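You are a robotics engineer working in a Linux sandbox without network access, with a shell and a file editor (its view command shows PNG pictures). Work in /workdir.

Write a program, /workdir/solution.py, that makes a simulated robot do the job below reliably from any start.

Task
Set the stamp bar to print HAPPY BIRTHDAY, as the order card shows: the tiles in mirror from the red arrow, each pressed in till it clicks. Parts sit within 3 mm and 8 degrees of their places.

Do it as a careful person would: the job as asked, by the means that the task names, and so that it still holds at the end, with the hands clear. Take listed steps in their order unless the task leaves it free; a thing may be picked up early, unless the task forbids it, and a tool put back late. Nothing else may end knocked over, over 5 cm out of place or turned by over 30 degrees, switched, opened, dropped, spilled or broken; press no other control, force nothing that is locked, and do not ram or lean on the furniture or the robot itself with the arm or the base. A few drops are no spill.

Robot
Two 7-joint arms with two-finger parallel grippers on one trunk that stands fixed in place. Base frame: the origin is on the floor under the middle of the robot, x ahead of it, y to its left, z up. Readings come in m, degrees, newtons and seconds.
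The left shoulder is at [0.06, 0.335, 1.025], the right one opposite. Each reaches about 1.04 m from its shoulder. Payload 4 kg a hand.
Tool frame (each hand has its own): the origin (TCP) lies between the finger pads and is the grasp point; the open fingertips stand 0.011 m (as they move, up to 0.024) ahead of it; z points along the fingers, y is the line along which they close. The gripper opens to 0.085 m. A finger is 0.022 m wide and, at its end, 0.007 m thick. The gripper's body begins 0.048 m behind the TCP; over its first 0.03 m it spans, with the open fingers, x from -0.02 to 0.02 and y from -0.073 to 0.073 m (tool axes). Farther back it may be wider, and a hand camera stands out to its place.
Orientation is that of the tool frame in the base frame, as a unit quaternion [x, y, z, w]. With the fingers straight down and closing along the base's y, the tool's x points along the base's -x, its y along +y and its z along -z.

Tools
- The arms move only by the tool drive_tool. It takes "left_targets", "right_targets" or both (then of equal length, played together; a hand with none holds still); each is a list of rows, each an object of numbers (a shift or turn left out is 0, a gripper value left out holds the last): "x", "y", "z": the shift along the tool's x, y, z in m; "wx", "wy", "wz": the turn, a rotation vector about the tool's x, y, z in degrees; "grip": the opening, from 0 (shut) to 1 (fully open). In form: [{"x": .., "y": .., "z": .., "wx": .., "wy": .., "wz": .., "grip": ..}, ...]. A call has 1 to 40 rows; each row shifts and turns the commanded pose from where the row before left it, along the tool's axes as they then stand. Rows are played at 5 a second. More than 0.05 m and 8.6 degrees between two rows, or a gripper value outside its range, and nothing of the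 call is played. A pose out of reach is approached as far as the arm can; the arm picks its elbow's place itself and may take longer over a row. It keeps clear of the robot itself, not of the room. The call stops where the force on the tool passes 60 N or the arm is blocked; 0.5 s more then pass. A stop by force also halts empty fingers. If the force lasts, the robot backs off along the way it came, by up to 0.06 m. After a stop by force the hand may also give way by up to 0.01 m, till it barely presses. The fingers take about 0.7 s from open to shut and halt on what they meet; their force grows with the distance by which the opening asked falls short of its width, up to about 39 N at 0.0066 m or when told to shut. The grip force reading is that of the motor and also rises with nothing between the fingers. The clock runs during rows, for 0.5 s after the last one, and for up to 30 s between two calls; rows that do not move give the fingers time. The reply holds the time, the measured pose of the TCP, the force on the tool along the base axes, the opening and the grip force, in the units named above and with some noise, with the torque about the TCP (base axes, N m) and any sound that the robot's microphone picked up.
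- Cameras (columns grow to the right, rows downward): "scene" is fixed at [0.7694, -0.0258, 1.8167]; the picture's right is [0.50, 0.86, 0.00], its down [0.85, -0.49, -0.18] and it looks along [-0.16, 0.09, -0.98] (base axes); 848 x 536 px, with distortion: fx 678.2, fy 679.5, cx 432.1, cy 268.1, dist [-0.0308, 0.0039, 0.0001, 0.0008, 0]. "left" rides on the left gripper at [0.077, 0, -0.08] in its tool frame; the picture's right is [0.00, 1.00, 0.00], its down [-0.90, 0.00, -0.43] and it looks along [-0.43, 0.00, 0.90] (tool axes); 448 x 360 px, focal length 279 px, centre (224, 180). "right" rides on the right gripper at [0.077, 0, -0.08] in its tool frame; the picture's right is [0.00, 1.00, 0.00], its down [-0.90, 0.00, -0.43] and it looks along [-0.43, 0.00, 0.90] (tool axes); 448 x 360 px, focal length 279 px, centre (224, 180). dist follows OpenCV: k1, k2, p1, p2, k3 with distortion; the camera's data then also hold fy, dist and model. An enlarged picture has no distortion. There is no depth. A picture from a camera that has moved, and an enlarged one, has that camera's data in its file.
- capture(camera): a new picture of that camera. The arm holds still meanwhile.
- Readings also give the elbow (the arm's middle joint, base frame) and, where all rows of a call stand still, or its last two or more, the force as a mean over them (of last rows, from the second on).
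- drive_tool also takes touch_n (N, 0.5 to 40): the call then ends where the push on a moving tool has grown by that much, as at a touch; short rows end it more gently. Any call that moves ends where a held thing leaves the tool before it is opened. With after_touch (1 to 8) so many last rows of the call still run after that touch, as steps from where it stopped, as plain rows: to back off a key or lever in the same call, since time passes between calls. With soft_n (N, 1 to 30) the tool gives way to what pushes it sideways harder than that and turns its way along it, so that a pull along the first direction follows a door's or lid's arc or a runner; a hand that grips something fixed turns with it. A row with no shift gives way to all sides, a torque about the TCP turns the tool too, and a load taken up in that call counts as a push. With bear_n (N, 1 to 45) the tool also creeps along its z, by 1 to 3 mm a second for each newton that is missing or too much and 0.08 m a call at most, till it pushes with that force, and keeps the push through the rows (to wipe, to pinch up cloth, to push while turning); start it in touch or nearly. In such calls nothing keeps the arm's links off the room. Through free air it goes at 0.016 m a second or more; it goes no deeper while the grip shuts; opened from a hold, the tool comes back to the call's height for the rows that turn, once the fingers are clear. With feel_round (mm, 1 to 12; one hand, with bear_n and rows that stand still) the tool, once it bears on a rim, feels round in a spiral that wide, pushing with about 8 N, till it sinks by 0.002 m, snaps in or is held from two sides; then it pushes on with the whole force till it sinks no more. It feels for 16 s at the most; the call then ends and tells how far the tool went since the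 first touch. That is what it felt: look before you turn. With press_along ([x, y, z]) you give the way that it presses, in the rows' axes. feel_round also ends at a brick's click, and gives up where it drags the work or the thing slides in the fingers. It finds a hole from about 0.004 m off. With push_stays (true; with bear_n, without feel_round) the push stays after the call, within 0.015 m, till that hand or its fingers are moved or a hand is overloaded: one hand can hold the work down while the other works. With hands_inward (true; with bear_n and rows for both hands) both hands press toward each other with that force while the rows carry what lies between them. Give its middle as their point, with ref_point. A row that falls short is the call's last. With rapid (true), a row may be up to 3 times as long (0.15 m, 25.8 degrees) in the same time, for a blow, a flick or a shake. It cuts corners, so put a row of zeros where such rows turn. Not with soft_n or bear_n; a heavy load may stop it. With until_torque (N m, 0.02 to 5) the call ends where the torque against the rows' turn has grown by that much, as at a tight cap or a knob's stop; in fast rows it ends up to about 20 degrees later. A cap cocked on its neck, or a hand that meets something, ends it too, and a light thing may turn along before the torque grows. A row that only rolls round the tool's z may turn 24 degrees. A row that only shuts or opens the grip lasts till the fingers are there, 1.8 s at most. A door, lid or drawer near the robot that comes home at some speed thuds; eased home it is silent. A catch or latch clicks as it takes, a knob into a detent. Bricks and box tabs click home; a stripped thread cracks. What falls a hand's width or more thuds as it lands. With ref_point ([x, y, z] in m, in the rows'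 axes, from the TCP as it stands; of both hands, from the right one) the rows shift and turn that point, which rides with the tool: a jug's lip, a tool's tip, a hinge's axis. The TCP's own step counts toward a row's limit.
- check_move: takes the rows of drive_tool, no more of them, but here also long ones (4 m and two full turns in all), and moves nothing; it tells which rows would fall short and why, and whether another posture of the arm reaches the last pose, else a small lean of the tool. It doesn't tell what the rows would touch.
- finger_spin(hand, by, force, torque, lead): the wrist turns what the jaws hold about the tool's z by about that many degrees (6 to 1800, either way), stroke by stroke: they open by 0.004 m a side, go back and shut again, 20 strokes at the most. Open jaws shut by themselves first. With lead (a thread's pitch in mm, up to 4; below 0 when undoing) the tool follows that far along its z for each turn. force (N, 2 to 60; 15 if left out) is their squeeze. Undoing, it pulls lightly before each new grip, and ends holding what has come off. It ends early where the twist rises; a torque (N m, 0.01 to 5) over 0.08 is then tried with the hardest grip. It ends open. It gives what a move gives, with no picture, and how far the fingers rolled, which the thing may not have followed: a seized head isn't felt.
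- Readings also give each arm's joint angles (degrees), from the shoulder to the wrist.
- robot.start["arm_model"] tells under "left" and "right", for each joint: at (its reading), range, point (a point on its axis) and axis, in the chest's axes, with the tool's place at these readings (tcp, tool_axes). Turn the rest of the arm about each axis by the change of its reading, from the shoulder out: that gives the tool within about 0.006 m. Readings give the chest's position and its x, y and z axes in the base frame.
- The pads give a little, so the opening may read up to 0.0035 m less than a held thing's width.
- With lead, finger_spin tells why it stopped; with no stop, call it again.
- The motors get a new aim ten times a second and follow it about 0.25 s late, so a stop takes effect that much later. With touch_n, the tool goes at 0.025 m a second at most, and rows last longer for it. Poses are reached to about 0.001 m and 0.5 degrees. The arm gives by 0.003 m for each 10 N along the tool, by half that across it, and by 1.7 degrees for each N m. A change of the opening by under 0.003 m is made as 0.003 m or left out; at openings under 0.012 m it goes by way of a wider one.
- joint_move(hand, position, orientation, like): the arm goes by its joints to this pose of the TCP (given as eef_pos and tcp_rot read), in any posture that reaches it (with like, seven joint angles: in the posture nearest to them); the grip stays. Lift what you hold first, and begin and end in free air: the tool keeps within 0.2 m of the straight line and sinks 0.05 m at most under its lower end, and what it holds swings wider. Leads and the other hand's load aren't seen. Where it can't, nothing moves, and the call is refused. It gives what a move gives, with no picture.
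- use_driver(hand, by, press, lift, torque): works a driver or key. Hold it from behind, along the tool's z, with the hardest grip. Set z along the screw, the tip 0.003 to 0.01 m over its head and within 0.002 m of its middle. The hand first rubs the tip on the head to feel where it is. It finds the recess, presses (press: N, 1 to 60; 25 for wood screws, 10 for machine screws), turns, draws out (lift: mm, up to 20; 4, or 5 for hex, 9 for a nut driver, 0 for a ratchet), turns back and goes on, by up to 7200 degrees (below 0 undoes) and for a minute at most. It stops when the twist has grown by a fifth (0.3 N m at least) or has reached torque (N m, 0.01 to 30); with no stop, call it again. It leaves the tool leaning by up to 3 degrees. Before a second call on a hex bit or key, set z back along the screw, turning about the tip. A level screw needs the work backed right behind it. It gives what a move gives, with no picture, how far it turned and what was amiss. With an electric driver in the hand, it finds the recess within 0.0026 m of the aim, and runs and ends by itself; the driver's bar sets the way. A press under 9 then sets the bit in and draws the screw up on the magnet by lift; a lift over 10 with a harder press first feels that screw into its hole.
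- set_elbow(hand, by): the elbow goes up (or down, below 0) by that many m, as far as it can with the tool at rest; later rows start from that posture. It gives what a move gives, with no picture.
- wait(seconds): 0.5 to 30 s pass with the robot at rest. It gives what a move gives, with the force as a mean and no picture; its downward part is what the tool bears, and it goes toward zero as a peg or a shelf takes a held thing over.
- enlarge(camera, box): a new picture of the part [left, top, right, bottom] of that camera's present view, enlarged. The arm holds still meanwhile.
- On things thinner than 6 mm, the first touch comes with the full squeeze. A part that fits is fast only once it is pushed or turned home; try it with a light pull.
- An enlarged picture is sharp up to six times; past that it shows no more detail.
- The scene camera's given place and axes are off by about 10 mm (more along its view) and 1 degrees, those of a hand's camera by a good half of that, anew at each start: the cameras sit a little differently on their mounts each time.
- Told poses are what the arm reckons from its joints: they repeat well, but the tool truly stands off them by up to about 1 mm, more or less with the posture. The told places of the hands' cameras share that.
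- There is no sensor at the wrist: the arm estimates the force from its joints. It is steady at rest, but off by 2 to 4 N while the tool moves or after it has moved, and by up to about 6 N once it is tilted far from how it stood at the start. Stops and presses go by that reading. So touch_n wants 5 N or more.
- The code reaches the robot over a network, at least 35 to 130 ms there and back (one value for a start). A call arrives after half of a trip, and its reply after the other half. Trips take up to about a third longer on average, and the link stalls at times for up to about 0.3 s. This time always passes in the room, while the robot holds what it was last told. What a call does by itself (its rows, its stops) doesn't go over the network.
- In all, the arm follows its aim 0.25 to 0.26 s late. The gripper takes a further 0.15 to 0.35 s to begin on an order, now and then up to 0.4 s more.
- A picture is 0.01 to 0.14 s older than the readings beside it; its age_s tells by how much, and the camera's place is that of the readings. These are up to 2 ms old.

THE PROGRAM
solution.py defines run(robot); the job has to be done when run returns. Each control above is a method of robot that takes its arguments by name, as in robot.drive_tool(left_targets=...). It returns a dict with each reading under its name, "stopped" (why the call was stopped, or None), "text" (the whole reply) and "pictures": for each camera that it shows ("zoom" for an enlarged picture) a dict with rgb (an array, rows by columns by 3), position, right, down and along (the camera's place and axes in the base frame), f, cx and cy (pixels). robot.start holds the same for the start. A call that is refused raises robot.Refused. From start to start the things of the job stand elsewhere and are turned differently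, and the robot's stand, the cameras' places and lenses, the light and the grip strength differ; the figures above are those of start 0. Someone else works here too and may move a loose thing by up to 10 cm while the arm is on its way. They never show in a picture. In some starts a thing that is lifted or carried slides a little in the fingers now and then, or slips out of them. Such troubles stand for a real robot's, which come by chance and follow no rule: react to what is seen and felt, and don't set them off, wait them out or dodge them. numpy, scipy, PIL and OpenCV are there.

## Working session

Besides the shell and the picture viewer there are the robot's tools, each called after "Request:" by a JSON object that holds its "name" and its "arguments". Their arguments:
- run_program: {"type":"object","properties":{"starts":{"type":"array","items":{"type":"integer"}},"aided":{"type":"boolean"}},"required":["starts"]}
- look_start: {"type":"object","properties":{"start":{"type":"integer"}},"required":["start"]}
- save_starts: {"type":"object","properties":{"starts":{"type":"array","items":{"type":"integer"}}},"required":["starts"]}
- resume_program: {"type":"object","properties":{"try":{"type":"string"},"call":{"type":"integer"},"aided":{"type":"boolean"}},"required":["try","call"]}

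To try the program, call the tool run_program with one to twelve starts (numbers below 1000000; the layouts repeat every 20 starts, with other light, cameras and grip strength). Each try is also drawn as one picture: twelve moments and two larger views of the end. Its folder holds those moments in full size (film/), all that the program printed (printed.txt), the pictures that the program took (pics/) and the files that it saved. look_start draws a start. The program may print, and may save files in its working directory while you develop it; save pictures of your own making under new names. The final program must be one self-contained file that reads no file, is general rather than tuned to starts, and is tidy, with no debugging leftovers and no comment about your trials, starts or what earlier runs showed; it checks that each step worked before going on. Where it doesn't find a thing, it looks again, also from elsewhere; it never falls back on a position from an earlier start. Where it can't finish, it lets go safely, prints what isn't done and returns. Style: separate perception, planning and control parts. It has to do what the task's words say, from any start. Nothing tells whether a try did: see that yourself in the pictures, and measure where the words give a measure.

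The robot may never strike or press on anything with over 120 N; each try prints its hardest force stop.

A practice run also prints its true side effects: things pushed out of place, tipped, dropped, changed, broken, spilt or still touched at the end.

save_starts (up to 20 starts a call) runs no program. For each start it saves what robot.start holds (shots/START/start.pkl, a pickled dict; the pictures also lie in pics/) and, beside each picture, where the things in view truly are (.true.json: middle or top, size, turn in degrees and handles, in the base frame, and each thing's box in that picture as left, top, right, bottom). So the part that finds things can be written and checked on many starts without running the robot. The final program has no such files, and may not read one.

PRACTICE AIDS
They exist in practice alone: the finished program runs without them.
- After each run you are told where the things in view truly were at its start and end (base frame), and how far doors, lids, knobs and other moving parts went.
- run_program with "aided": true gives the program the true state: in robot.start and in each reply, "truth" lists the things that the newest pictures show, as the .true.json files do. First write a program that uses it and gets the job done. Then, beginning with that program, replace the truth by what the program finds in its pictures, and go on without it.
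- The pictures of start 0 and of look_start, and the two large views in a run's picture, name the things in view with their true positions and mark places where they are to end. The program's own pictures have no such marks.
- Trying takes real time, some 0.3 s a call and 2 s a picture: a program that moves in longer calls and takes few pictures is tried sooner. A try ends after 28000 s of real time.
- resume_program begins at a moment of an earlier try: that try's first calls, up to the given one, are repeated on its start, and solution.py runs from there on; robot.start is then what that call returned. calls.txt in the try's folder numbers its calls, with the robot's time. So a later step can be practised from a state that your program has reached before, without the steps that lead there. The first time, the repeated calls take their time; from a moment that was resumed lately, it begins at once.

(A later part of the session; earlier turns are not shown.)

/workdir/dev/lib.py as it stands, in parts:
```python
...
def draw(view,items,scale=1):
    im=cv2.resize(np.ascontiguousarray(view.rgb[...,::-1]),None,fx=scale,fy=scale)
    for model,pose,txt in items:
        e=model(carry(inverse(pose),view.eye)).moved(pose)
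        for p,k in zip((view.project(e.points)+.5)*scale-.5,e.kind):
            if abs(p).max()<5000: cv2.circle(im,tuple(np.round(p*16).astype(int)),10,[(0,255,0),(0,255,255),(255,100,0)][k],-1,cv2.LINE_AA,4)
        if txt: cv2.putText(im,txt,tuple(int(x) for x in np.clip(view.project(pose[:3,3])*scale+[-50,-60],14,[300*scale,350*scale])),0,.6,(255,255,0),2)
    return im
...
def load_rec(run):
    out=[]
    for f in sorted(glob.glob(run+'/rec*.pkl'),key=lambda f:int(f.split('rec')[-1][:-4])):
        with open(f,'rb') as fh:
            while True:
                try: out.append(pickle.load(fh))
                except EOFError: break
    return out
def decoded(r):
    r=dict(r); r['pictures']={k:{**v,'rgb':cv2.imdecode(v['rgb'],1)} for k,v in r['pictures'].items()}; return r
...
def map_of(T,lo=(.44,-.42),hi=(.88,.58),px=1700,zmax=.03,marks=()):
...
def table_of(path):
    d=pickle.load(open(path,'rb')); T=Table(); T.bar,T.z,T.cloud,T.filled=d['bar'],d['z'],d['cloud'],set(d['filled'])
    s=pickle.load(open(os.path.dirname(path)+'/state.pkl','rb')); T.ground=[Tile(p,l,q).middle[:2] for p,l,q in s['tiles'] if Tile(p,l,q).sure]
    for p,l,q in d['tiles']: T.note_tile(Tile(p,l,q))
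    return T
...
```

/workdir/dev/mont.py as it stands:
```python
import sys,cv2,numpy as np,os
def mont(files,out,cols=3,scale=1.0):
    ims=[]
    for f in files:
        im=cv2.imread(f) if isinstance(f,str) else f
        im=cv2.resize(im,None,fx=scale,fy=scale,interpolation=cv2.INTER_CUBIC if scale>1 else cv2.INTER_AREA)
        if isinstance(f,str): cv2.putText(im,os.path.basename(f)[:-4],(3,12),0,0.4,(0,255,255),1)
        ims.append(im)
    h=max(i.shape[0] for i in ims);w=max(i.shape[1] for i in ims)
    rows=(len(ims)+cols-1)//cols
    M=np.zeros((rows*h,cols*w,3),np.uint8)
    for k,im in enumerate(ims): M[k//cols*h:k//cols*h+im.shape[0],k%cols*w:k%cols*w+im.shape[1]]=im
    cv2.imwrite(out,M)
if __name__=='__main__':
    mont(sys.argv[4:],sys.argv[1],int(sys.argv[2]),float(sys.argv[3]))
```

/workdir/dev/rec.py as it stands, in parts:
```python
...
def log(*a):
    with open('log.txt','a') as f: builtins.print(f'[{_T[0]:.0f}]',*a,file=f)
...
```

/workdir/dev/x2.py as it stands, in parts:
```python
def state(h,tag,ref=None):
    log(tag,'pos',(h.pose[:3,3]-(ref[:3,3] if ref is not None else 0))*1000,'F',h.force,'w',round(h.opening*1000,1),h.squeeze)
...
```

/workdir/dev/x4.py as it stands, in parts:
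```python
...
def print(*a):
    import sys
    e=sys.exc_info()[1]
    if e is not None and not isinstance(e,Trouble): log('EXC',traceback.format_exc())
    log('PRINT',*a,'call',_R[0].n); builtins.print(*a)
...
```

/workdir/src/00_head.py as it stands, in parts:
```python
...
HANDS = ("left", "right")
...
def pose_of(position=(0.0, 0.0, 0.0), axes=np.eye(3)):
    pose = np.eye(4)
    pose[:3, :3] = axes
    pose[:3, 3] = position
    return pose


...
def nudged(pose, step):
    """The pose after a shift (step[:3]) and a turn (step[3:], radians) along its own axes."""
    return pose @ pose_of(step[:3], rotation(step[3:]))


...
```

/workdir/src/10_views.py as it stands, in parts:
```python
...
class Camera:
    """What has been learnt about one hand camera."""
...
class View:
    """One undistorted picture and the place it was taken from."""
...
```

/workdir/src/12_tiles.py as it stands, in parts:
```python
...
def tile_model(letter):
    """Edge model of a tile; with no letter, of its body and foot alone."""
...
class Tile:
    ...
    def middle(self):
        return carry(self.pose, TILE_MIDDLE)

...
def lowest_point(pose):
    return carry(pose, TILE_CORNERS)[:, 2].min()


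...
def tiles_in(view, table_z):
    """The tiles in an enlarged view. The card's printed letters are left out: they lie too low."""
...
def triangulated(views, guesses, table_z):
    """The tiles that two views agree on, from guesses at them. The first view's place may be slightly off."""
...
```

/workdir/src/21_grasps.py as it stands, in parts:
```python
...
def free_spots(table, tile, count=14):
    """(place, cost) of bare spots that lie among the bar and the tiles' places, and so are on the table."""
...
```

```bash
cd /workdir; grep -B5 -A3 -m1 'left the tool' runs/019_start35/log.txt | cut -c1-170; awk '/ADVANCE 13/{p=1} p' runs/019_start35/log.txt | grep -E 'examined|put down|picked|PRINT|plan|left the' | awk '/plan/{l=$0; next} /picked|shut to|met some/{print l} /put down|PRINT|left the/{print}' | cut -c1-150 | head -50; cat > dev/t.py <<'E'
exec(open('/workdir/dev/lib.py').read())
for run in sorted(glob.glob('runs/01[1-9]_*')):
    if not glob.glob(run+'/rec*.pkl'): continue
    if 'left the tool' not in open(run+'/log.txt').read(): continue
    rec=load_rec(run)
    for n,(a,kw,r) in enumerate(rec):
        if 'left the tool' in str(r.get('stopped')):
            h='left' if 'left_targets' in kw else 'right'; p=[x for x in rec[:n] if h+'_eef_pos' in x[2]][-1][2]
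            P=pose_of(p[h+'_eef_pos'],Rotation.from_quat(p[h+'_tcp_rot']).as_matrix()); G=P
            for row in kw[h+'_targets']: G=nudged(G,np.array([row.get(k,0) for k in 'xyz']+[np.radians(row.get(k,0)) for k in ('wx','wy','wz')]))
            print(run[5:],n,h[0],'from',P[:3,3].round(2),'to',G[:3,3].round(2),'rows',len(kw[h+'_targets']),r['stopped'][11:17],'at',np.round(r[h+'_eef_pos'],3),rec[n][2].get('heard'),rec[n+1][2].get('heard'))
E
python dev/t.py
```

```text
[427] ADVANCE 5 * call 261
[427]  plan *:1.12[ 0.355 -0.331  0.775]y83t2 side 1 cost 2.9 slot [-1.3  0.  14.2] p10 w27 tilt 11/10 cpu 0.1
[437]  examined *:1.16[ 0.353 -0.329  0.771]y83t2 call 269
[437]  plan *:1.16[ 0.353 -0.329  0.771]y83t2 side 1 cost 2.4 slot [-1.3  0.  14.2] p10 w27 tilt 9/10 cpu 0.0
[442]  picked [-1.8 -0.  14.2] p10 w27 0.0272
[445]   # 275  ['stopped in row 10 (left hand): the held thing left the tool; the commanded pose is now the measured one']
[446] PRINT slot 6 (*): the tile has left the fingers call 276
[456]  looked over [ 0.404 -0.204  0.848] (180, 160, 200) call 286 AEILMYDTB?HV
[488]  looked over [ 0.404 -0.204  0.848] (0, 30, 330) call 297 AEILMYDTB?HV
[1054]  plan Y:1.16[ 0.521 -0.32   0.771]y31t1 side -1 cost 10.9 PARK [0.368 0.   ] [ 0.   0.  14.5] p0 w20 tilt 1/0 cpu 0.8
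[1068]  put down Y:1.16[0.368 0.    0.772]y30t0
[1078]  plan Y:1.14[ 0.366 -0.001  0.771]y31t12 side -1 cost 1.8 slot [-1.3  0.  14.2] p10 w27 tilt 2/10 cpu 0.2
[1087]   # 649  ['stopped in row 14 (right hand): the held thing left the tool; the commanded pose is now the measured one']
[1088] PRINT slot 14 (Y): the tile has left the fingers call 650
[1132]  plan None:0.96[0.467 0.204 0.773]y-152t89 side 1 cost 44.1 PARK [0.368 0.   ] ROUGH tilt 6/6 cpu 2.1
[1141] PRINT slot 14 (Y): the fingers shut to 25.3 mm call 680
[1179]  plan None:0.93[0.467 0.206 0.774]y-152t90 side 1 cost 44.2 PARK [0.368 0.   ] ROUGH tilt 6/6 cpu 1.8
[1187] PRINT slot 14 (Y): the fingers shut to 25.3 mm call 703
[1230]  plan None:0.96[0.467 0.208 0.773]y-152t90 side -1 cost 44.0 PARK [0.368 0.   ] ROUGH tilt 12/12 cpu 3.2
[1240] PRINT slot 14 (Y): the fingers shut to 24.0 mm call 728
[1282]  plan None:0.94[0.467 0.212 0.774]y-152t90 side 1 cost 44.6 PARK [0.368 0.   ] ROUGH tilt 18/18 cpu 2.3
[1291] PRINT slot 14 (Y): the fingers shut to 23.7 mm call 753
[1335]  plan None:0.94[0.467 0.215 0.772]y-153t90 side -1 cost 44.2 PARK [0.368 0.   ] ROUGH tilt 6/6 cpu 3.3
[1346] PRINT slot 14 (Y): the fingers shut to 25.3 mm call 778
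[1389]  plan None:0.98[0.467 0.216 0.773]y-153t90 side 1 cost 44.3 PARK [0.368 0.   ] ROUGH tilt 12/12 cpu 1.8
[1397] PRINT slot 6 (*): the fingers shut to 22.7 mm call 813
[1432]  plan None:0.96[0.466 0.22  0.774]y-153t90 side 1 cost 44.3 PARK [0.368 0.   ] ROUGH tilt 6/6 cpu 1.7
[1439] PRINT slot 6 (*): the fingers met something on their way down call 834
[1484]  plan Y:1.15[0.469 0.222 0.772]y24t53 side -1 cost 48.8 PARK [0.416 0.204] ROUGH tilt 24/24 cpu 9.1
[1510]  put down Y:1.15[0.415 0.197 0.775]y-6t53
[1528]  plan None:0.91[0.421 0.204 0.775]y158t90 side 1 cost 16.9 PARK [0.368 0.   ] [-6.1  0.  19.6] p-40 w20 tilt 50/40 cpu 1.7
[1546]  put down None:0.91[0.369 0.001 0.772]y150t0
[1554]  plan Y:1.16[ 0.367 -0.001  0.772]y-30t10 side 1 cost 2.5 slot [ 1.3  0.  14.2] p-10 w27 tilt 14/10 cpu 0.2
[1603] PRINT Not done: slot 6 (*) call 945
016_start16 265 r from [ 0.47 -0.24  0.84] to [ 0.49 -0.01  0.85] rows 27 row 9  at [ 0.48  -0.172  0.87 ] None None
016_start16 327 l from [ 0.4  -0.02  0.79] to [ 0.39 -0.02  0.82] rows 2 row 2  at [ 0.385 -0.023  0.823] None None
017_start28 206 l from [0.36 0.38 0.83] to [ 0.45 -0.19  0.85] rows 16 row 9  at [0.41  0.053 0.843] None None
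017_start28 476 l from [ 0.29 -0.2   0.83] to [ 0.46 -0.04  0.85] rows 27 row 8  at [ 0.338 -0.154  0.868] None None
018_start19 267 r from [ 0.51 -0.38  0.83] to [0.58 0.02 0.85] rows 13 row 8  at [ 0.562 -0.087  0.869] None None
018_start19 323 r from [ 0.63 -0.05  0.82] to [0.49 0.03 0.82] rows 38 row 6  at [ 0.613 -0.04   0.869] thud None
018_start19 492 r from [ 0.71 -0.24  0.83] to [ 0.65 -0.05  0.83] rows 7 row 7  at [ 0.652 -0.048  0.834] None None
018_start30 170 r from [0.46 0.21 0.83] to [ 0.6  -0.06  0.85] rows 38 row 17 at [0.523 0.084 0.841] None None
018_start30 547 l from [0.53 0.07 0.79] to [0.53 0.05 0.83] rows 2 row 2  at [0.527 0.053 0.827] None None
019_start35 275 l from [ 0.35 -0.32  0.83] to [0.51 0.02 0.85] rows 28 row 10 at [ 0.407 -0.205  0.871] None thud, thud
019_start35 649 r from [ 0.36 -0.    0.83] to [0.51 0.19 0.85] rows 20 row 14 at [0.473 0.146 0.87 ] None None
```

```bash
cd /workdir && cat > dev/t.py <<'E'
exec(open('/workdir/dev/lib.py').read())
run='runs/019_start35'; st=pickle.load(open(run+'/state.pkl','rb'))
cams={h:Camera(*c) for h,c in zip(HANDS,st['cams'])}
rec=load_rec(run)
def V(n): return View(decoded(rec[n][2])['pictures']['zoom'],cams[rec[n][1]['camera']])
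ns=[n for n in range(668,680) if rec[n][0]=='enlarge'][-2:]; print(ns)
vs=[V(n) for n in ns]; g=tiles_in(vs[0],st['z']); f=triangulated(vs,g,st['z'])
print([(t.letter,round(t.quality,2),t.middle.round(3),round(t.tilt),round(lowest_point(t.pose)-st['z'],4)) for t in f])
print([t for t in rec[ns[-1]][2]['truth'] if abs(t['centre'][1]-.204)<.02 and t['centre'][0]<.49])
t=min(f,key=lambda t:np.linalg.norm(t.middle[:2]-[.467,.204]))
cv2.imwrite('dev/m.png',np.hstack([draw(v,[(tile_model(t.letter),t.pose,'')],1.4) for v in vs]))
E
python dev/t.py; grep -B4 -A3 -E 'PRINT slot' runs/019_start29/log.txt runs/019_start38/log.txt -h | cut -c1-140 | head -44
```

```text
[672, 675]
[(None, np.float64(0.96), array([0.467, 0.204, 0.773]), 89, np.float64(-0.0004))]
[{'name': 'stamp tile', 'centre': [0.467, 0.204, 0.773], 'size': [0.02, 0.027, 0.022], 'yaw': 28.0, 'tilt': 90, 'foot_top_z': [0.76, 0.787]}]
[705]   # 494 6.0 ['stopped in row 1 (left hand) touch']
[708]  put down A:1.16[0.597 0.144 0.775]y-180t0
[708] ADVANCE 12 A call 496
[708]  plan A:1.16[0.597 0.144 0.775]y-180t0 side 1 cost 1.8 slot [-1.3  0.  14.2] p10 w27 tilt 10/10 cpu 0.2
[712] PRINT slot 13 (A): the tile is not where it was call 502
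[714]  looked over [0.597 0.144 0.775] (180, 160, 200) call 512 EMV?L?
[784]  looked over [0.597 0.144 0.775] (0, 30, 330) call 529 EMV?L?
[784] ADVANCE 12 A call 529
--
[802]  plan None:0.99[0.588 0.14  0.772]y-143t91 side 1 cost 45.5 PARK [ 0.584 -0.024] ROUGH tilt 0/0 cpu 2.2
[812]  examined None:0.95[0.587 0.141 0.772]y-152t90 call 551
[812]  plan None:0.95[0.587 0.141 0.772]y-152t90 side 1 cost 45.1 PARK [ 0.584 -0.024] ROUGH tilt 0/0 cpu 2.2
[818]   # 553 10.0 ['stopped in row 1 (left hand) touch']
[819] PRINT slot 13 (A): the fingers met something on their way down call 555
[863]  looked over [0.587 0.141 0.772] (180, 160, 200) call 570 EMV?LA
[863] ADVANCE 12 A call 570
[863]  plan A:1.15[0.589 0.14  0.773]y-149t61 side 1 cost 17.1 PARK [ 0.584 -0.024] [ 6.1  0.  17.6] p40 w27 tilt 21/40 cpu 1.3
--
[245]  lens [-0.2 -0.  -0.5] mount [1.8 1.7 0.8] [-0.01  0.2   0.13] [0.0533 0.    ]
[245] ADVANCE 0 H call 133
[245]  plan H:1.12[0.672 0.37  0.772]y-174t1 side 1 cost 10.6 slot [-5.4  0.  20.6] p-30 w27 tilt 29/30 cpu 1.8
[245]  plan H:1.16[0.56  0.464 0.768]y-135t1 side 1 cost 1.4 slot [ 0.   0.  14.5] p0 w27 tilt 1/0 cpu 0.1
[251] PRINT slot 1 (H): the tile is not where it was call 139
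[257]  looked over [0.56  0.464 0.768] (180, 160, 200) call 147 HEDAYMT*LRPVAIBPYH
[257] ADVANCE 0 H call 147
[257]  plan H:1.12[0.672 0.37  0.772]y-174t1 side 1 cost 10.1 slot [ 5.4  0.  20.6] p30 w27 tilt 29/30 cpu 1.6
--
[523]   press 346 [ 0.2  0.1 -0.1] clicks 6
[525]   bar 349 [0.1 0.  0. ]
[525] ADVANCE 9 T call 349
[525]  plan T:1.09[ 0.527 -0.373  0.772]y154t1 side -1 cost 1.3 slot [-1.3  0.  14.2] p10 w27 tilt 10/10 cpu 0.0
[531] PRINT slot 10 (T): the tile is not where it was call 355
[534]  looked over [ 0.527 -0.373  0.772] (180, 160, 200) call 359 HEDAMLVY
[543]  looked over [ 0.527 -0.373  0.772] (0, 30, 330) call 366 HEDAMLVY
[543] ADVANCE 9 T call 366
```

View /workdir/dev/m.png

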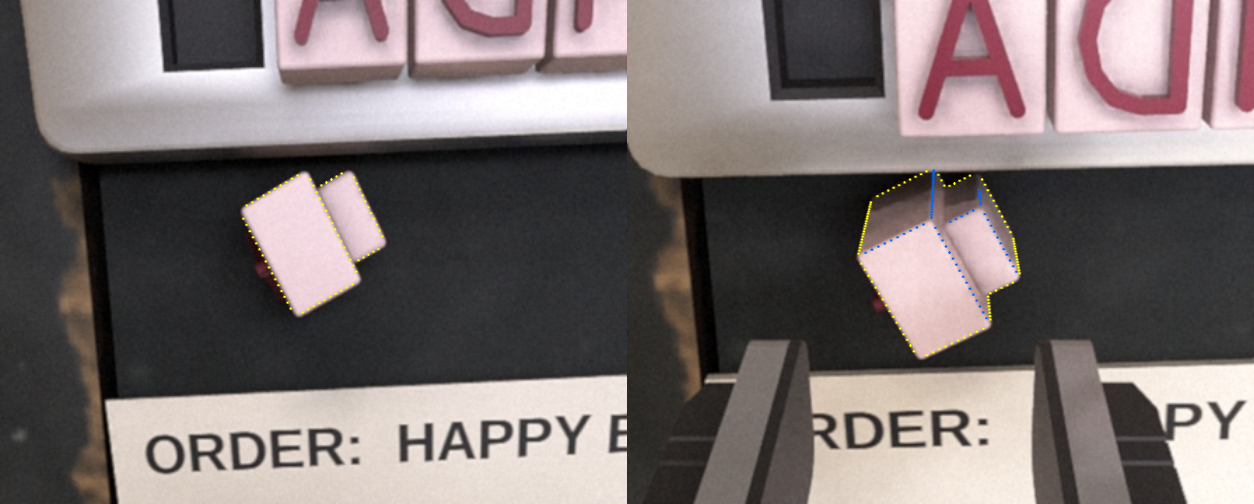

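```bash
cd /workdir && grep -B14 -m1 -E 'PRINT slot' runs/019_start29/log.txt | cut -c1-140 | head -11; cat > dev/t.py <<'E'
exec(open('/workdir/dev/lib.py').read())
run='runs/019_start29'; st=pickle.load(open(run+'/state.pkl','rb'))
cams={h:Camera(*c) for h,c in zip(HANDS,st['cams'])}
rec=load_rec(run); last=None
for n in range(486,572):
    for t in rec[n][2].get('truth') or []:
        if 'centre' in t and abs(t['centre'][1]-.14)<.03 and abs(t['centre'][0]-.595)<.03 and t['name']=='stamp tile' and (s:=str((t['centre'],t['yaw'],t['tilt'])))!=last: print(n,rec[n][0],s); last=s
def V(n): return View(decoded(rec[n][2])['pictures']['zoom'],cams[rec[n][1]['camera']])
ns=[n for n in range(488,503) if rec[n][0]=='enlarge'][-3:]+[551]; print(ns)
vs=[V(n) for n in ns]
cv2.imwrite('dev/m.png',np.hstack([draw(v,[],.8) for v in vs]))
E
python dev/t.py; sed -n '/^TILE_CORNERS/,/^def tile_model/p' src/12_tiles.py | head -30
```

```text
[685]   bar 473 [-0.3 -0.3 -0. ]
[685] ADVANCE 12 A call 473
[685]  plan A:1.18[0.597 0.246 0.771]y-125t1 side 1 cost 2.0 slot [-1.3  0.  14.2] p10 w27 tilt 11/10 cpu 0.2
[689]  examined A:1.16[0.598 0.244 0.771]y-125t0 call 479
[689]  plan A:1.16[0.598 0.244 0.771]y-125t0 side 1 cost 1.9 slot [-1.3  0.  14.2] p10 w27 tilt 10/10 cpu 0.2
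[694]  picked [-0.1 -0.  14. ] p10 w27 0.0267
[697]   in hand 486 [ 0.1  0.1 14. ] p10 w0
[697]   bar 487 [ 0.2 -0.1 -0. ]
[698]   in hand 489 [ 1.6  0.1 12.1] p12 w0
[703]   in hand 492 [ 1.6  0.  12.1] p12 w0
[705]   # 494 6.0 ['stopped in row 1 (left hand) touch']
491 drive_tool ([0.595, 0.144, 0.809], -180.0, 2)
492 enlarge ([0.596, 0.144, 0.809], -180.0, 2)
493 drive_tool ([0.596, 0.144, 0.778], -180.0, 2)
494 drive_tool ([0.597, 0.143, 0.773], -180.0, 2)
495 drive_tool ([0.621, 0.143, 0.77], 180.0, 90)
538 drive_tool ([0.621, 0.145, 0.77], 178.0, 90)
539 drive_tool ([0.621, 0.145, 0.807], 17.0, 90)
540 check_move ([0.621, 0.144, 0.807], 62.0, 90)
541 drive_tool ([0.588, 0.139, 0.81], 176.0, 90)
542 drive_tool ([0.588, 0.141, 0.78], 37.0, 90)
543 drive_tool ([0.588, 0.14, 0.772], 33.0, 90)
544 drive_tool ([0.588, 0.14, 0.772], 10.0, 90)
553 drive_tool ([0.59, 0.14, 0.773], -150.0, 60)
554 drive_tool ([0.59, 0.14, 0.773], -150.0, 59)
555 drive_tool ([0.59, 0.14, 0.773], -150.0, 61)
[492, 499, 502, 551]
TILE_CORNERS = np.vstack([corners(box) for box in (TILE_BODY, TILE_FOOT, TILE_RELIEF)])


def lowest_point(pose):
    return carry(pose, TILE_CORNERS)[:, 2].min()


def jogs(view, pose):
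    """The pose and some near it, in case a fit has caught on a wrong edge."""
    ray, pivot = pose[:3, 3] - view.eye, pose_of(TILE_MIDDLE)
    turns = [pose_of(axes=about(axis, turn)) for axis in (X, Y) for turn in (-12.0, 12.0)]
    return [shifted(pose, share * ray) for share in (0.0, 0.05, -0.05)] + [pose @ pivot @ t @ inverse(pivot) for t in turns]


def lettered_tile(views, pose, letter, **limits):
    """The tile near a pose that shows this letter, or None."""
    best = None
    for start in jogs(views[-1], pose):
        pose, found = fit_pose(views, tile_model(letter), start, (2.0, 1.4, 1.0, 0.7), **limits)
        read, turned, likeness, lead = read_letter(views, pose)
        outline, strokes = (support(found, pose, [kind])[0] for kind in (OUTLINE, DARK_INSIDE))
        quality = 0.2 + (likeness + strokes + outline + 0.3 * support(found, pose, [CREASE], 0.6 * MM)[0]) / 3.3
        if (read == letter and gap_between(turned, pose)[1] < 90 and likeness > 0.8 and lead > 0.02 and strokes > 0.55
                and outline > 0.25 and pink_share(views, pose) > 0.75 and not (best and best.quality > quality)):
            best = Tile(pose, letter, quality)
            if outline > 0.55:
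                break
    return best
```

View /workdir/dev/m.png

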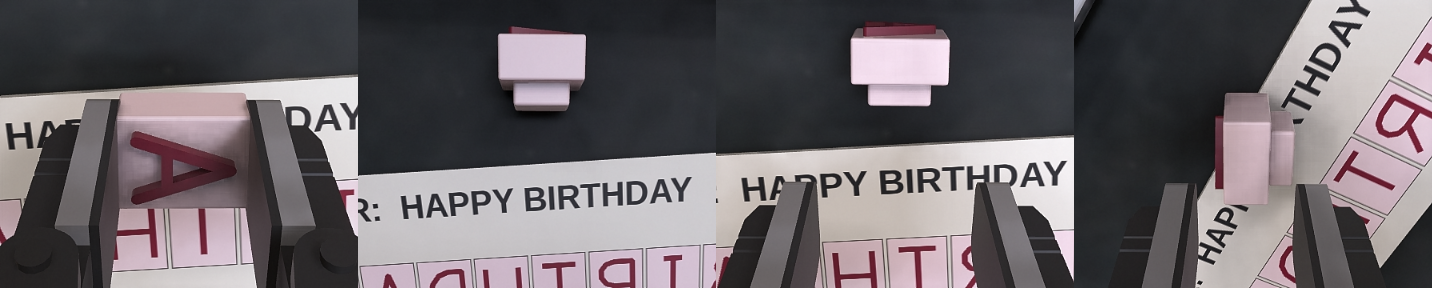

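```bash
cd /workdir && cat src/13_cloud.py; cat > dev/t.py <<'E'
exec(open('/workdir/dev/lib.py').read())
T=table_of('runs/019_start29/state.pkl'); print(np.percentile((T.cloud[:,2]-T.z)*1000,[0,1,10,30,50]))
S=free_spots(T,None); T2=copy.copy(T); T2.z-=.02
cv2.imwrite('dev/m.png',map_of(T2,lo=(.44,-.45),hi=(.85,.58),px=1200,zmax=.045,marks=[s for s,_ in S]))
E
python dev/t.py
```

```text
# =============================================================================
# Perception: whatever else stands on the table
# =============================================================================

def stereo_points(view, partners):
    """Points on the edges in a wide view, in its camera's frame, by sweeping level planes.

    The partners are taken a few centimetres away, one sideways and one ahead.
    """
    def detail(v):
        grey = np.log(cv2.GaussianBlur(v.rgb.astype(np.float32).mean(axis=2), (0, 0), 0.7) + 20.0)
        return grey - cv2.GaussianBlur(grey, (0, 0), 2.5)

    free = clear_of_fingers().astype(np.float32)
    own, others = detail(view), [np.dstack([detail(p), free]) for p in partners]
    drop = 1.0 / np.linspace(1.0 / (view.eye[2] + 0.3), 1.0 / 0.12, 160)
    energy = cv2.blur(own * own, (5, 5))
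    costs = np.empty((len(drop),) + own.shape, np.float32)
    for k, z in enumerate(view.eye[2] - drop):
        plane = pose_of([0.0, 0.0, z])
        back = np.linalg.inv(view.homography(plane))
        total = 0.0
        for partner, image in zip(partners, others):
            warped = cv2.warpPerspective(image, partner.homography(plane) @ back, tuple(view.size),
                                         flags=cv2.INTER_LINEAR | cv2.WARP_INVERSE_MAP)
            cost = np.minimum(cv2.blur((warped[..., 0] - own) ** 2, (5, 5)) / (energy + 2e-4), 1.5)
            total = total + np.where(warped[..., 1] > 0.99, cost, 0.6)
        costs[k] = total / len(partners)
    rows, columns = np.nonzero((np.abs(own) > 0.03) & (energy > 0.03 ** 2) & (free > 0))
    curves = costs[:, rows, columns].T
    best = curves.argmin(axis=1)
    inner = np.clip(best, 1, len(drop) - 2)
    a, b, c = (curves[np.arange(len(best)), inner + k] for k in (-1, 0, 1))
    rival = np.where(np.abs(np.arange(len(drop)) - best[:, None]) > 4, curves, np.inf).min(axis=1)
    sure = (best == inner) & (b < 0.36) & (rival > 1.5 * b + 0.08)
    index = inner + 0.5 * (a - c) / np.maximum(a + c - 2.0 * b, 1e-6)
    heights = view.eye[2] - 1.0 / np.interp(index, np.arange(len(drop)), 1.0 / drop)
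    points = view.at_height(np.column_stack([columns, rows])[sure], heights[sure, None])
    points = points[(np.linalg.norm(points - view.eye, axis=1) < 0.75) & (points[:, 2] > TABLE_Z - 0.04)]
    return carry(inverse(view.pose), points)


def thinned(points, size):
    """One point, the mean, for each cube of that size."""
    _, which, count = np.unique(np.floor(points / size).astype(int), axis=0, return_inverse=True, return_counts=True)
    return np.column_stack([np.bincount(which.ravel(), column) for column in points.T]) / count[:, None]


def merge_scans(scans, agreement):
    """The points of (view, points) scans that a scan from elsewhere bears out, or that lie thick."""
    clouds = []
    for view, points in scans:
        cloud = carry(view.pose, points)
        near = ((cloud[:, :2] > WORK_AREA[0] - 0.1) & (cloud[:, :2] < WORK_AREA[1] + 0.15)).all(axis=1)
        clouds.append(cloud[near])
    trees = [cKDTree(cloud) for cloud in clouds]
    kept = []
    for k, cloud in enumerate(clouds):
        votes = sum(np.isfinite(tree.query(cloud, k=[3], distance_upper_bound=agreement)[0][:, 0])
                    for j, tree in enumerate(trees) if j != k)
        dense = trees[k].query_ball_point(cloud, 0.01, return_length=True)
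        kept.append(cloud[dense >= np.where(votes > 0, 8, 36)])
    return thinned(np.concatenate(kept), 0.004)


[-42.2305 -22.8042  -4.5865   3.0158  10.26  ]
```

View /workdir/dev/m.png

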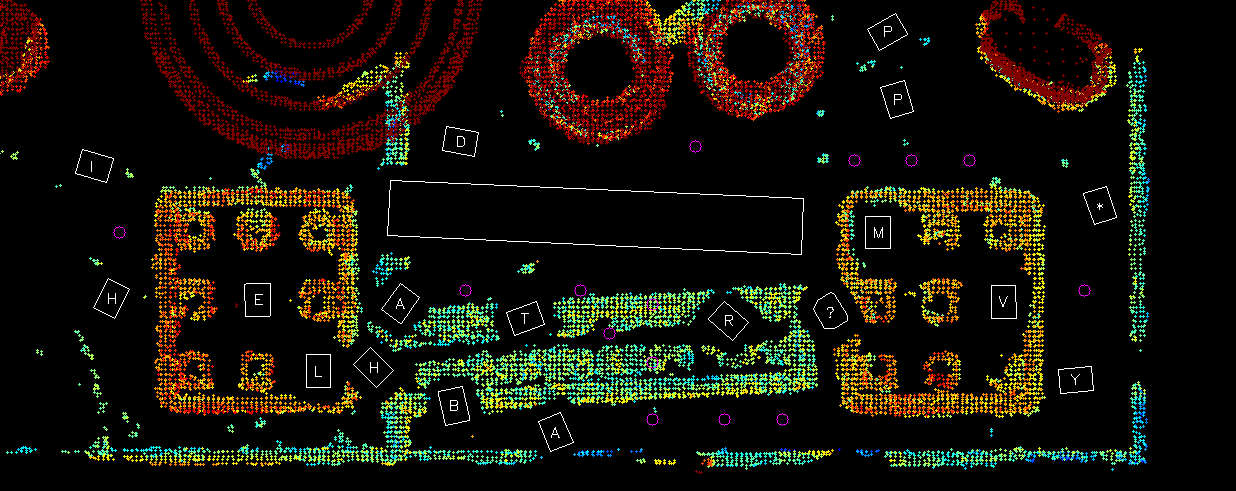

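```bash
cd /workdir && ls && wc -l src/*.py && cat src/20_arm.py
```

```text
dev
pics
runs
shots
solution.py
src
start0
   168 src/00_head.py
   246 src/10_views.py
   181 src/11_bar.py
   558 src/12_tiles.py
    65 src/13_cloud.py
    94 src/14_table.py
   160 src/20_arm.py
   301 src/21_grasps.py
   247 src/30_control.py
   288 src/40_scout.py
   312 src/41_setter.py
  2620 total
# =============================================================================
# Planning: where an arm reaches and where it has room
# =============================================================================

SHOULDER = np.array([0.06, 0.335, 1.025])      # the left one
UPPER_ARM, FOREARM, WRIST_TO_TCP = 0.421, 0.314, 0.310
ROW_SHIFT, ROW_TURN = 0.046, 8.0
TRAVEL_ROOM = 0.020                            # kept on the way, beyond each part's own margin
FAR = 0.03                                     # more room than this is of no interest


def posture(side, tools, swivel=30.0):
    """For tool poses: wrist, elbow, the wrist's bend and its roll. swivel swings the elbow outward."""
    shoulder = SHOULDER * [1.0, side, 1.0]
    wrist = tools[..., :3, 3] - WRIST_TO_TCP * tools[..., :3, 2]
    span = np.linalg.norm(wrist - shoulder, axis=-1, keepdims=True)
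    line = (wrist - shoulder) / span
    up = unit(Z - line * line[..., 2:])
    swing = np.cos(np.radians(swivel)) * up + np.sin(np.radians(swivel)) * side * np.cross(up, line)
    along = np.minimum((span ** 2 + UPPER_ARM ** 2 - FOREARM ** 2) / (2.0 * span), UPPER_ARM)
    elbow = shoulder + along * line + np.sqrt(UPPER_ARM ** 2 - along ** 2) * swing
    x, y, z = np.einsum("...i,...ij->j...", unit(wrist - elbow), tools[..., :3, :3])
    return wrist, elbow, np.degrees(np.arccos(np.clip(z, -1.0, 1.0))), np.degrees(np.arctan2(-y, x))


def tilt_of(tools):
    return np.degrees(np.arccos(np.clip(-tools[..., 2, 2], -1.0, 1.0)))


def strain(side, tools, roll_limit=162.0):
    """A cost that grows as tool poses near the end of the arm's reach; infinite beyond it."""
    wrist, _, bend, roll = posture(side, tools)
    span = np.linalg.norm(wrist - SHOULDER * [1.0, side, 1.0], axis=-1)
    spare = np.stack([(0.728 - span) / 0.035, (span - 0.30) / 0.06, (113.0 - bend) / 8.0, (bend - 18.0) / 20.0,
                      (roll_limit - np.abs(roll)) / 20.0, (wrist[..., 0] - 0.17) / 0.06,
                      (0.45 + side * wrist[..., 1]) / 0.1, (64.0 - tilt_of(tools)) / 5.0])
    return np.where(spare.min(axis=0) > 0.0, 3.0 * (np.clip(1.0 - spare, 0.0, 1.0) ** 2).sum(axis=0), np.inf)


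def bodies_of_hand(opening, held=None):
    """The hand's parts as (pose in the tool's frame, box, rounding, margin wanted); the fingers come first."""
    half = opening / 2.0 / MM
    rows = []
    for way in (1.0, -1.0):
        rows += [([-8.5, way * (half + 2.5), -16], [8.5, way * (half + 4.5), 21], 2.5, 0),
                 ([-7.5, way * half, -20], [7.5, way * (half + 13), 16], 0, 0)]
    rows += [([-15, -half - 33, -50], [15, half + 33, -18], 0, 4),          # knuckles
             ([-20, -68, -95], [20, 68, -48], 0, 6),                        # palm
             ([30, -22, -125], [100, 22, -72], 0, 8),                       # camera
             ([-55, -16, -127], [-30, 16, -78], 0, 8),
             ([30, -47, -171], [76, 47, -137], 0, 8),
             ([0, 0, -290], [0, 0, -115], 42, 8),                           # wrist
             ([0, 0, -310], [0, 0, -310], 56, 8)]
    bodies = [(np.eye(4), np.sort([a, b], axis=0) * MM, rounding * MM, margin * MM) for a, b, rounding, margin in rows]
    return bodies + [(held, box, 0.0, 0.0) for box in (TILE_BODY, TILE_FOOT) if held is not None]


class Obstacles:
    """The table, and points on everything that stands on it."""

    def __init__(self, table, without=None, with_bar=True):
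        known, rough = table.known_points(without, with_bar), table.cloud[table.cloud[:, 2] > table.z + 7 * MM]
        rough = rough[~without.touches(rough)] if without else rough
        heights = rough[:, 2] - table.z
        rough[heights < 0.016, 2] = np.minimum(rough[heights < 0.016, 2], table.z + 0.012)
        doubt = np.select([heights < 0.016, heights < 0.045], [7 * MM, 4 * MM], 0.0)    # stereo swells low things
        self.points, self.doubt = np.vstack([known, rough]), np.append(np.zeros(len(known)), doubt)
        self.floor, self.tree = table.z, cKDTree(self.points)

    def gaps(self, poses, box, rounding):
        """Least distance to a rounded box at each of the poses, as far as that is of interest."""
        gaps = (poses[:, 2, :3] @ corners(box).T).min(axis=1) + poses[:, 2, 3] - self.floor
        middles = poses[:, :3, :3] @ box.mean(axis=0) + poses[:, :3, 3]
        radius = np.linalg.norm(box[1] - box[0]) / 2.0 + rounding + FAR + 0.01
        for k, near in enumerate(self.tree.query_ball_point(middles, radius)):
            if near:
                local = (self.points[near] - poses[k, :3, 3]) @ poses[k, :3, :3]
                gaps[k] = min(gaps[k], (box_distance(box, local) + self.doubt[near]).min())
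        return gaps - rounding

    def room(self, side, tools, bodies):
        """Least room beyond its margin that any of the bodies or the forearm has, at each tool pose."""
        tools = np.reshape(tools, (-1, 4, 4))
        rooms = [self.gaps(tools @ pose, box, rounding) - margin for pose, box, rounding, margin in bodies]
        for swivel in (10.0, 60.0):
            wrist, elbow, _, _ = posture(side, tools, swivel)
            forearm = wrist + np.linspace(0.1, 1.0, 8)[:, None, None] * (elbow - wrist)
            rooms.append(self.tree.query(forearm, distance_upper_bound=0.1)[0].min(axis=0) - 0.055)
        return np.minimum(np.min(rooms, axis=0), FAR)


def lean_and_yaw(tool):
    """Tool axes as a turn about the vertical, and a lean (a rotation vector) that follows it."""
    lean = unit(np.cross(-Z, tool[:3, 2])) * np.radians(tilt_of(tool))
    upright = rotation(-lean) @ tool[:3, :3]
    return lean, np.degrees(np.arctan2(-upright[1, 0], -upright[0, 0]))


def leg(start, goal, extra_turns=0, fineness=1.0):
    """Tool poses, a row or less apart, along the straight way to the goal."""
    (lean, yaw), (last_lean, last_yaw) = lean_and_yaw(start), lean_and_yaw(goal)
    turn = (last_yaw - yaw + 180.0) % 360.0 - 180.0 + 360.0 * extra_turns
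    shift = goal[:3, 3] - start[:3, 3]
    swing = np.degrees(np.linalg.norm(last_lean - lean))
    sweep = np.sqrt(turn ** 2 + swing ** 2 + abs(turn) * swing * np.linalg.norm(last_lean + lean) / 2.0)
    count = max(1, int(np.ceil(fineness * max(np.linalg.norm(shift) / ROW_SHIFT, sweep / ROW_TURN))))
    return [pose_of(start[:3, 3] + s * shift, rotation(lean + s * (last_lean - lean)) @ fingers_down(yaw + s * turn))
            for s in np.arange(1, count + 1) / count]


def backed(tool, distance):
    return shifted(tool, -distance * tool[:3, 2])


def via_points(start, goal, floor, wary):
    """Ever more roundabout ways: each as the poses before its main leg and those after it.

    The first wary of them, the lowest, are left out for all but short moves.
    """
    def raised(tool, z):
        return shifted(tool, max(z - tool[2, 3], 0.0) * Z)

    heights = floor + np.array([0.085, 0.11, 0.14, 0.18, 0.23, 0.28, 0.33])
    plain = [([], [])] + [([raised(start, height)], [raised(goal, height)]) for height in heights]
    yield from plain[min(wary, 6) if gap_between(start, goal)[0] > 0.1 else 0:]
    chance = np.random.default_rng(0)
    for _ in range(150):
        ends = []
        for tool in (start, goal):
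            near = backed(tool, chance.uniform(0.0, 0.1))
            place = near[:3, 3] + chance.uniform([-0.16, -0.12, 0.0], [0.04, 0.12, 0.14])
            ends.append([near, pose_of(place, fingers_down(lean_and_yaw(tool)[1]))][:chance.integers(3)])
        yield ends[0], ends[1][::-1]


def routes(side, start, roll, goal, obstacles, bodies, wary=0):
    """Clear ways to the goal, each a list of tool poses a row apart; roll is the wrist's at the start."""
    def path(before, after, turns, fineness):
        stops = [start, *before, *after, goal]
        return [pose for k, (a, b) in enumerate(zip(stops, stops[1:])) if not np.allclose(a, b)
                for pose in leg(a, b, turns if k == len(before) else 0, fineness)] or [goal]

    def reachable(tools):
        rolls = np.unwrap([roll, *posture(side, tools)[3]], period=360.0)
        stuck = ~np.isfinite(strain(side, np.array([start, *tools]), np.inf))
        return (np.abs(rolls).max() < max(172.0, np.abs(rolls[:2]).max() + 4.0) and abs(rolls[-1]) < 180.0
                and not stuck[np.argmin(stuck):].any())

    ends = obstacles.room(side, [start, goal], bodies)
    for before, after in via_points(start, goal, obstacles.floor, wary):
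        for turns in (0, -1, 1):
            if reachable(np.array(path(before, after, turns, 1.0))):
                tools = np.array(path(before, after, turns, 3.0))
                apart = np.linalg.norm(tools[:, None, :3, 3] - [start[:3, 3], goal[:3, 3]], axis=2)
                wanted = np.minimum((ends + 0.2 * apart).min(axis=1) - 1.5 * MM, TRAVEL_ROOM)
                if (obstacles.room(side, tools, bodies) >= wanted).all():
                    yield path(before, after, turns, 1.0)
                break
```

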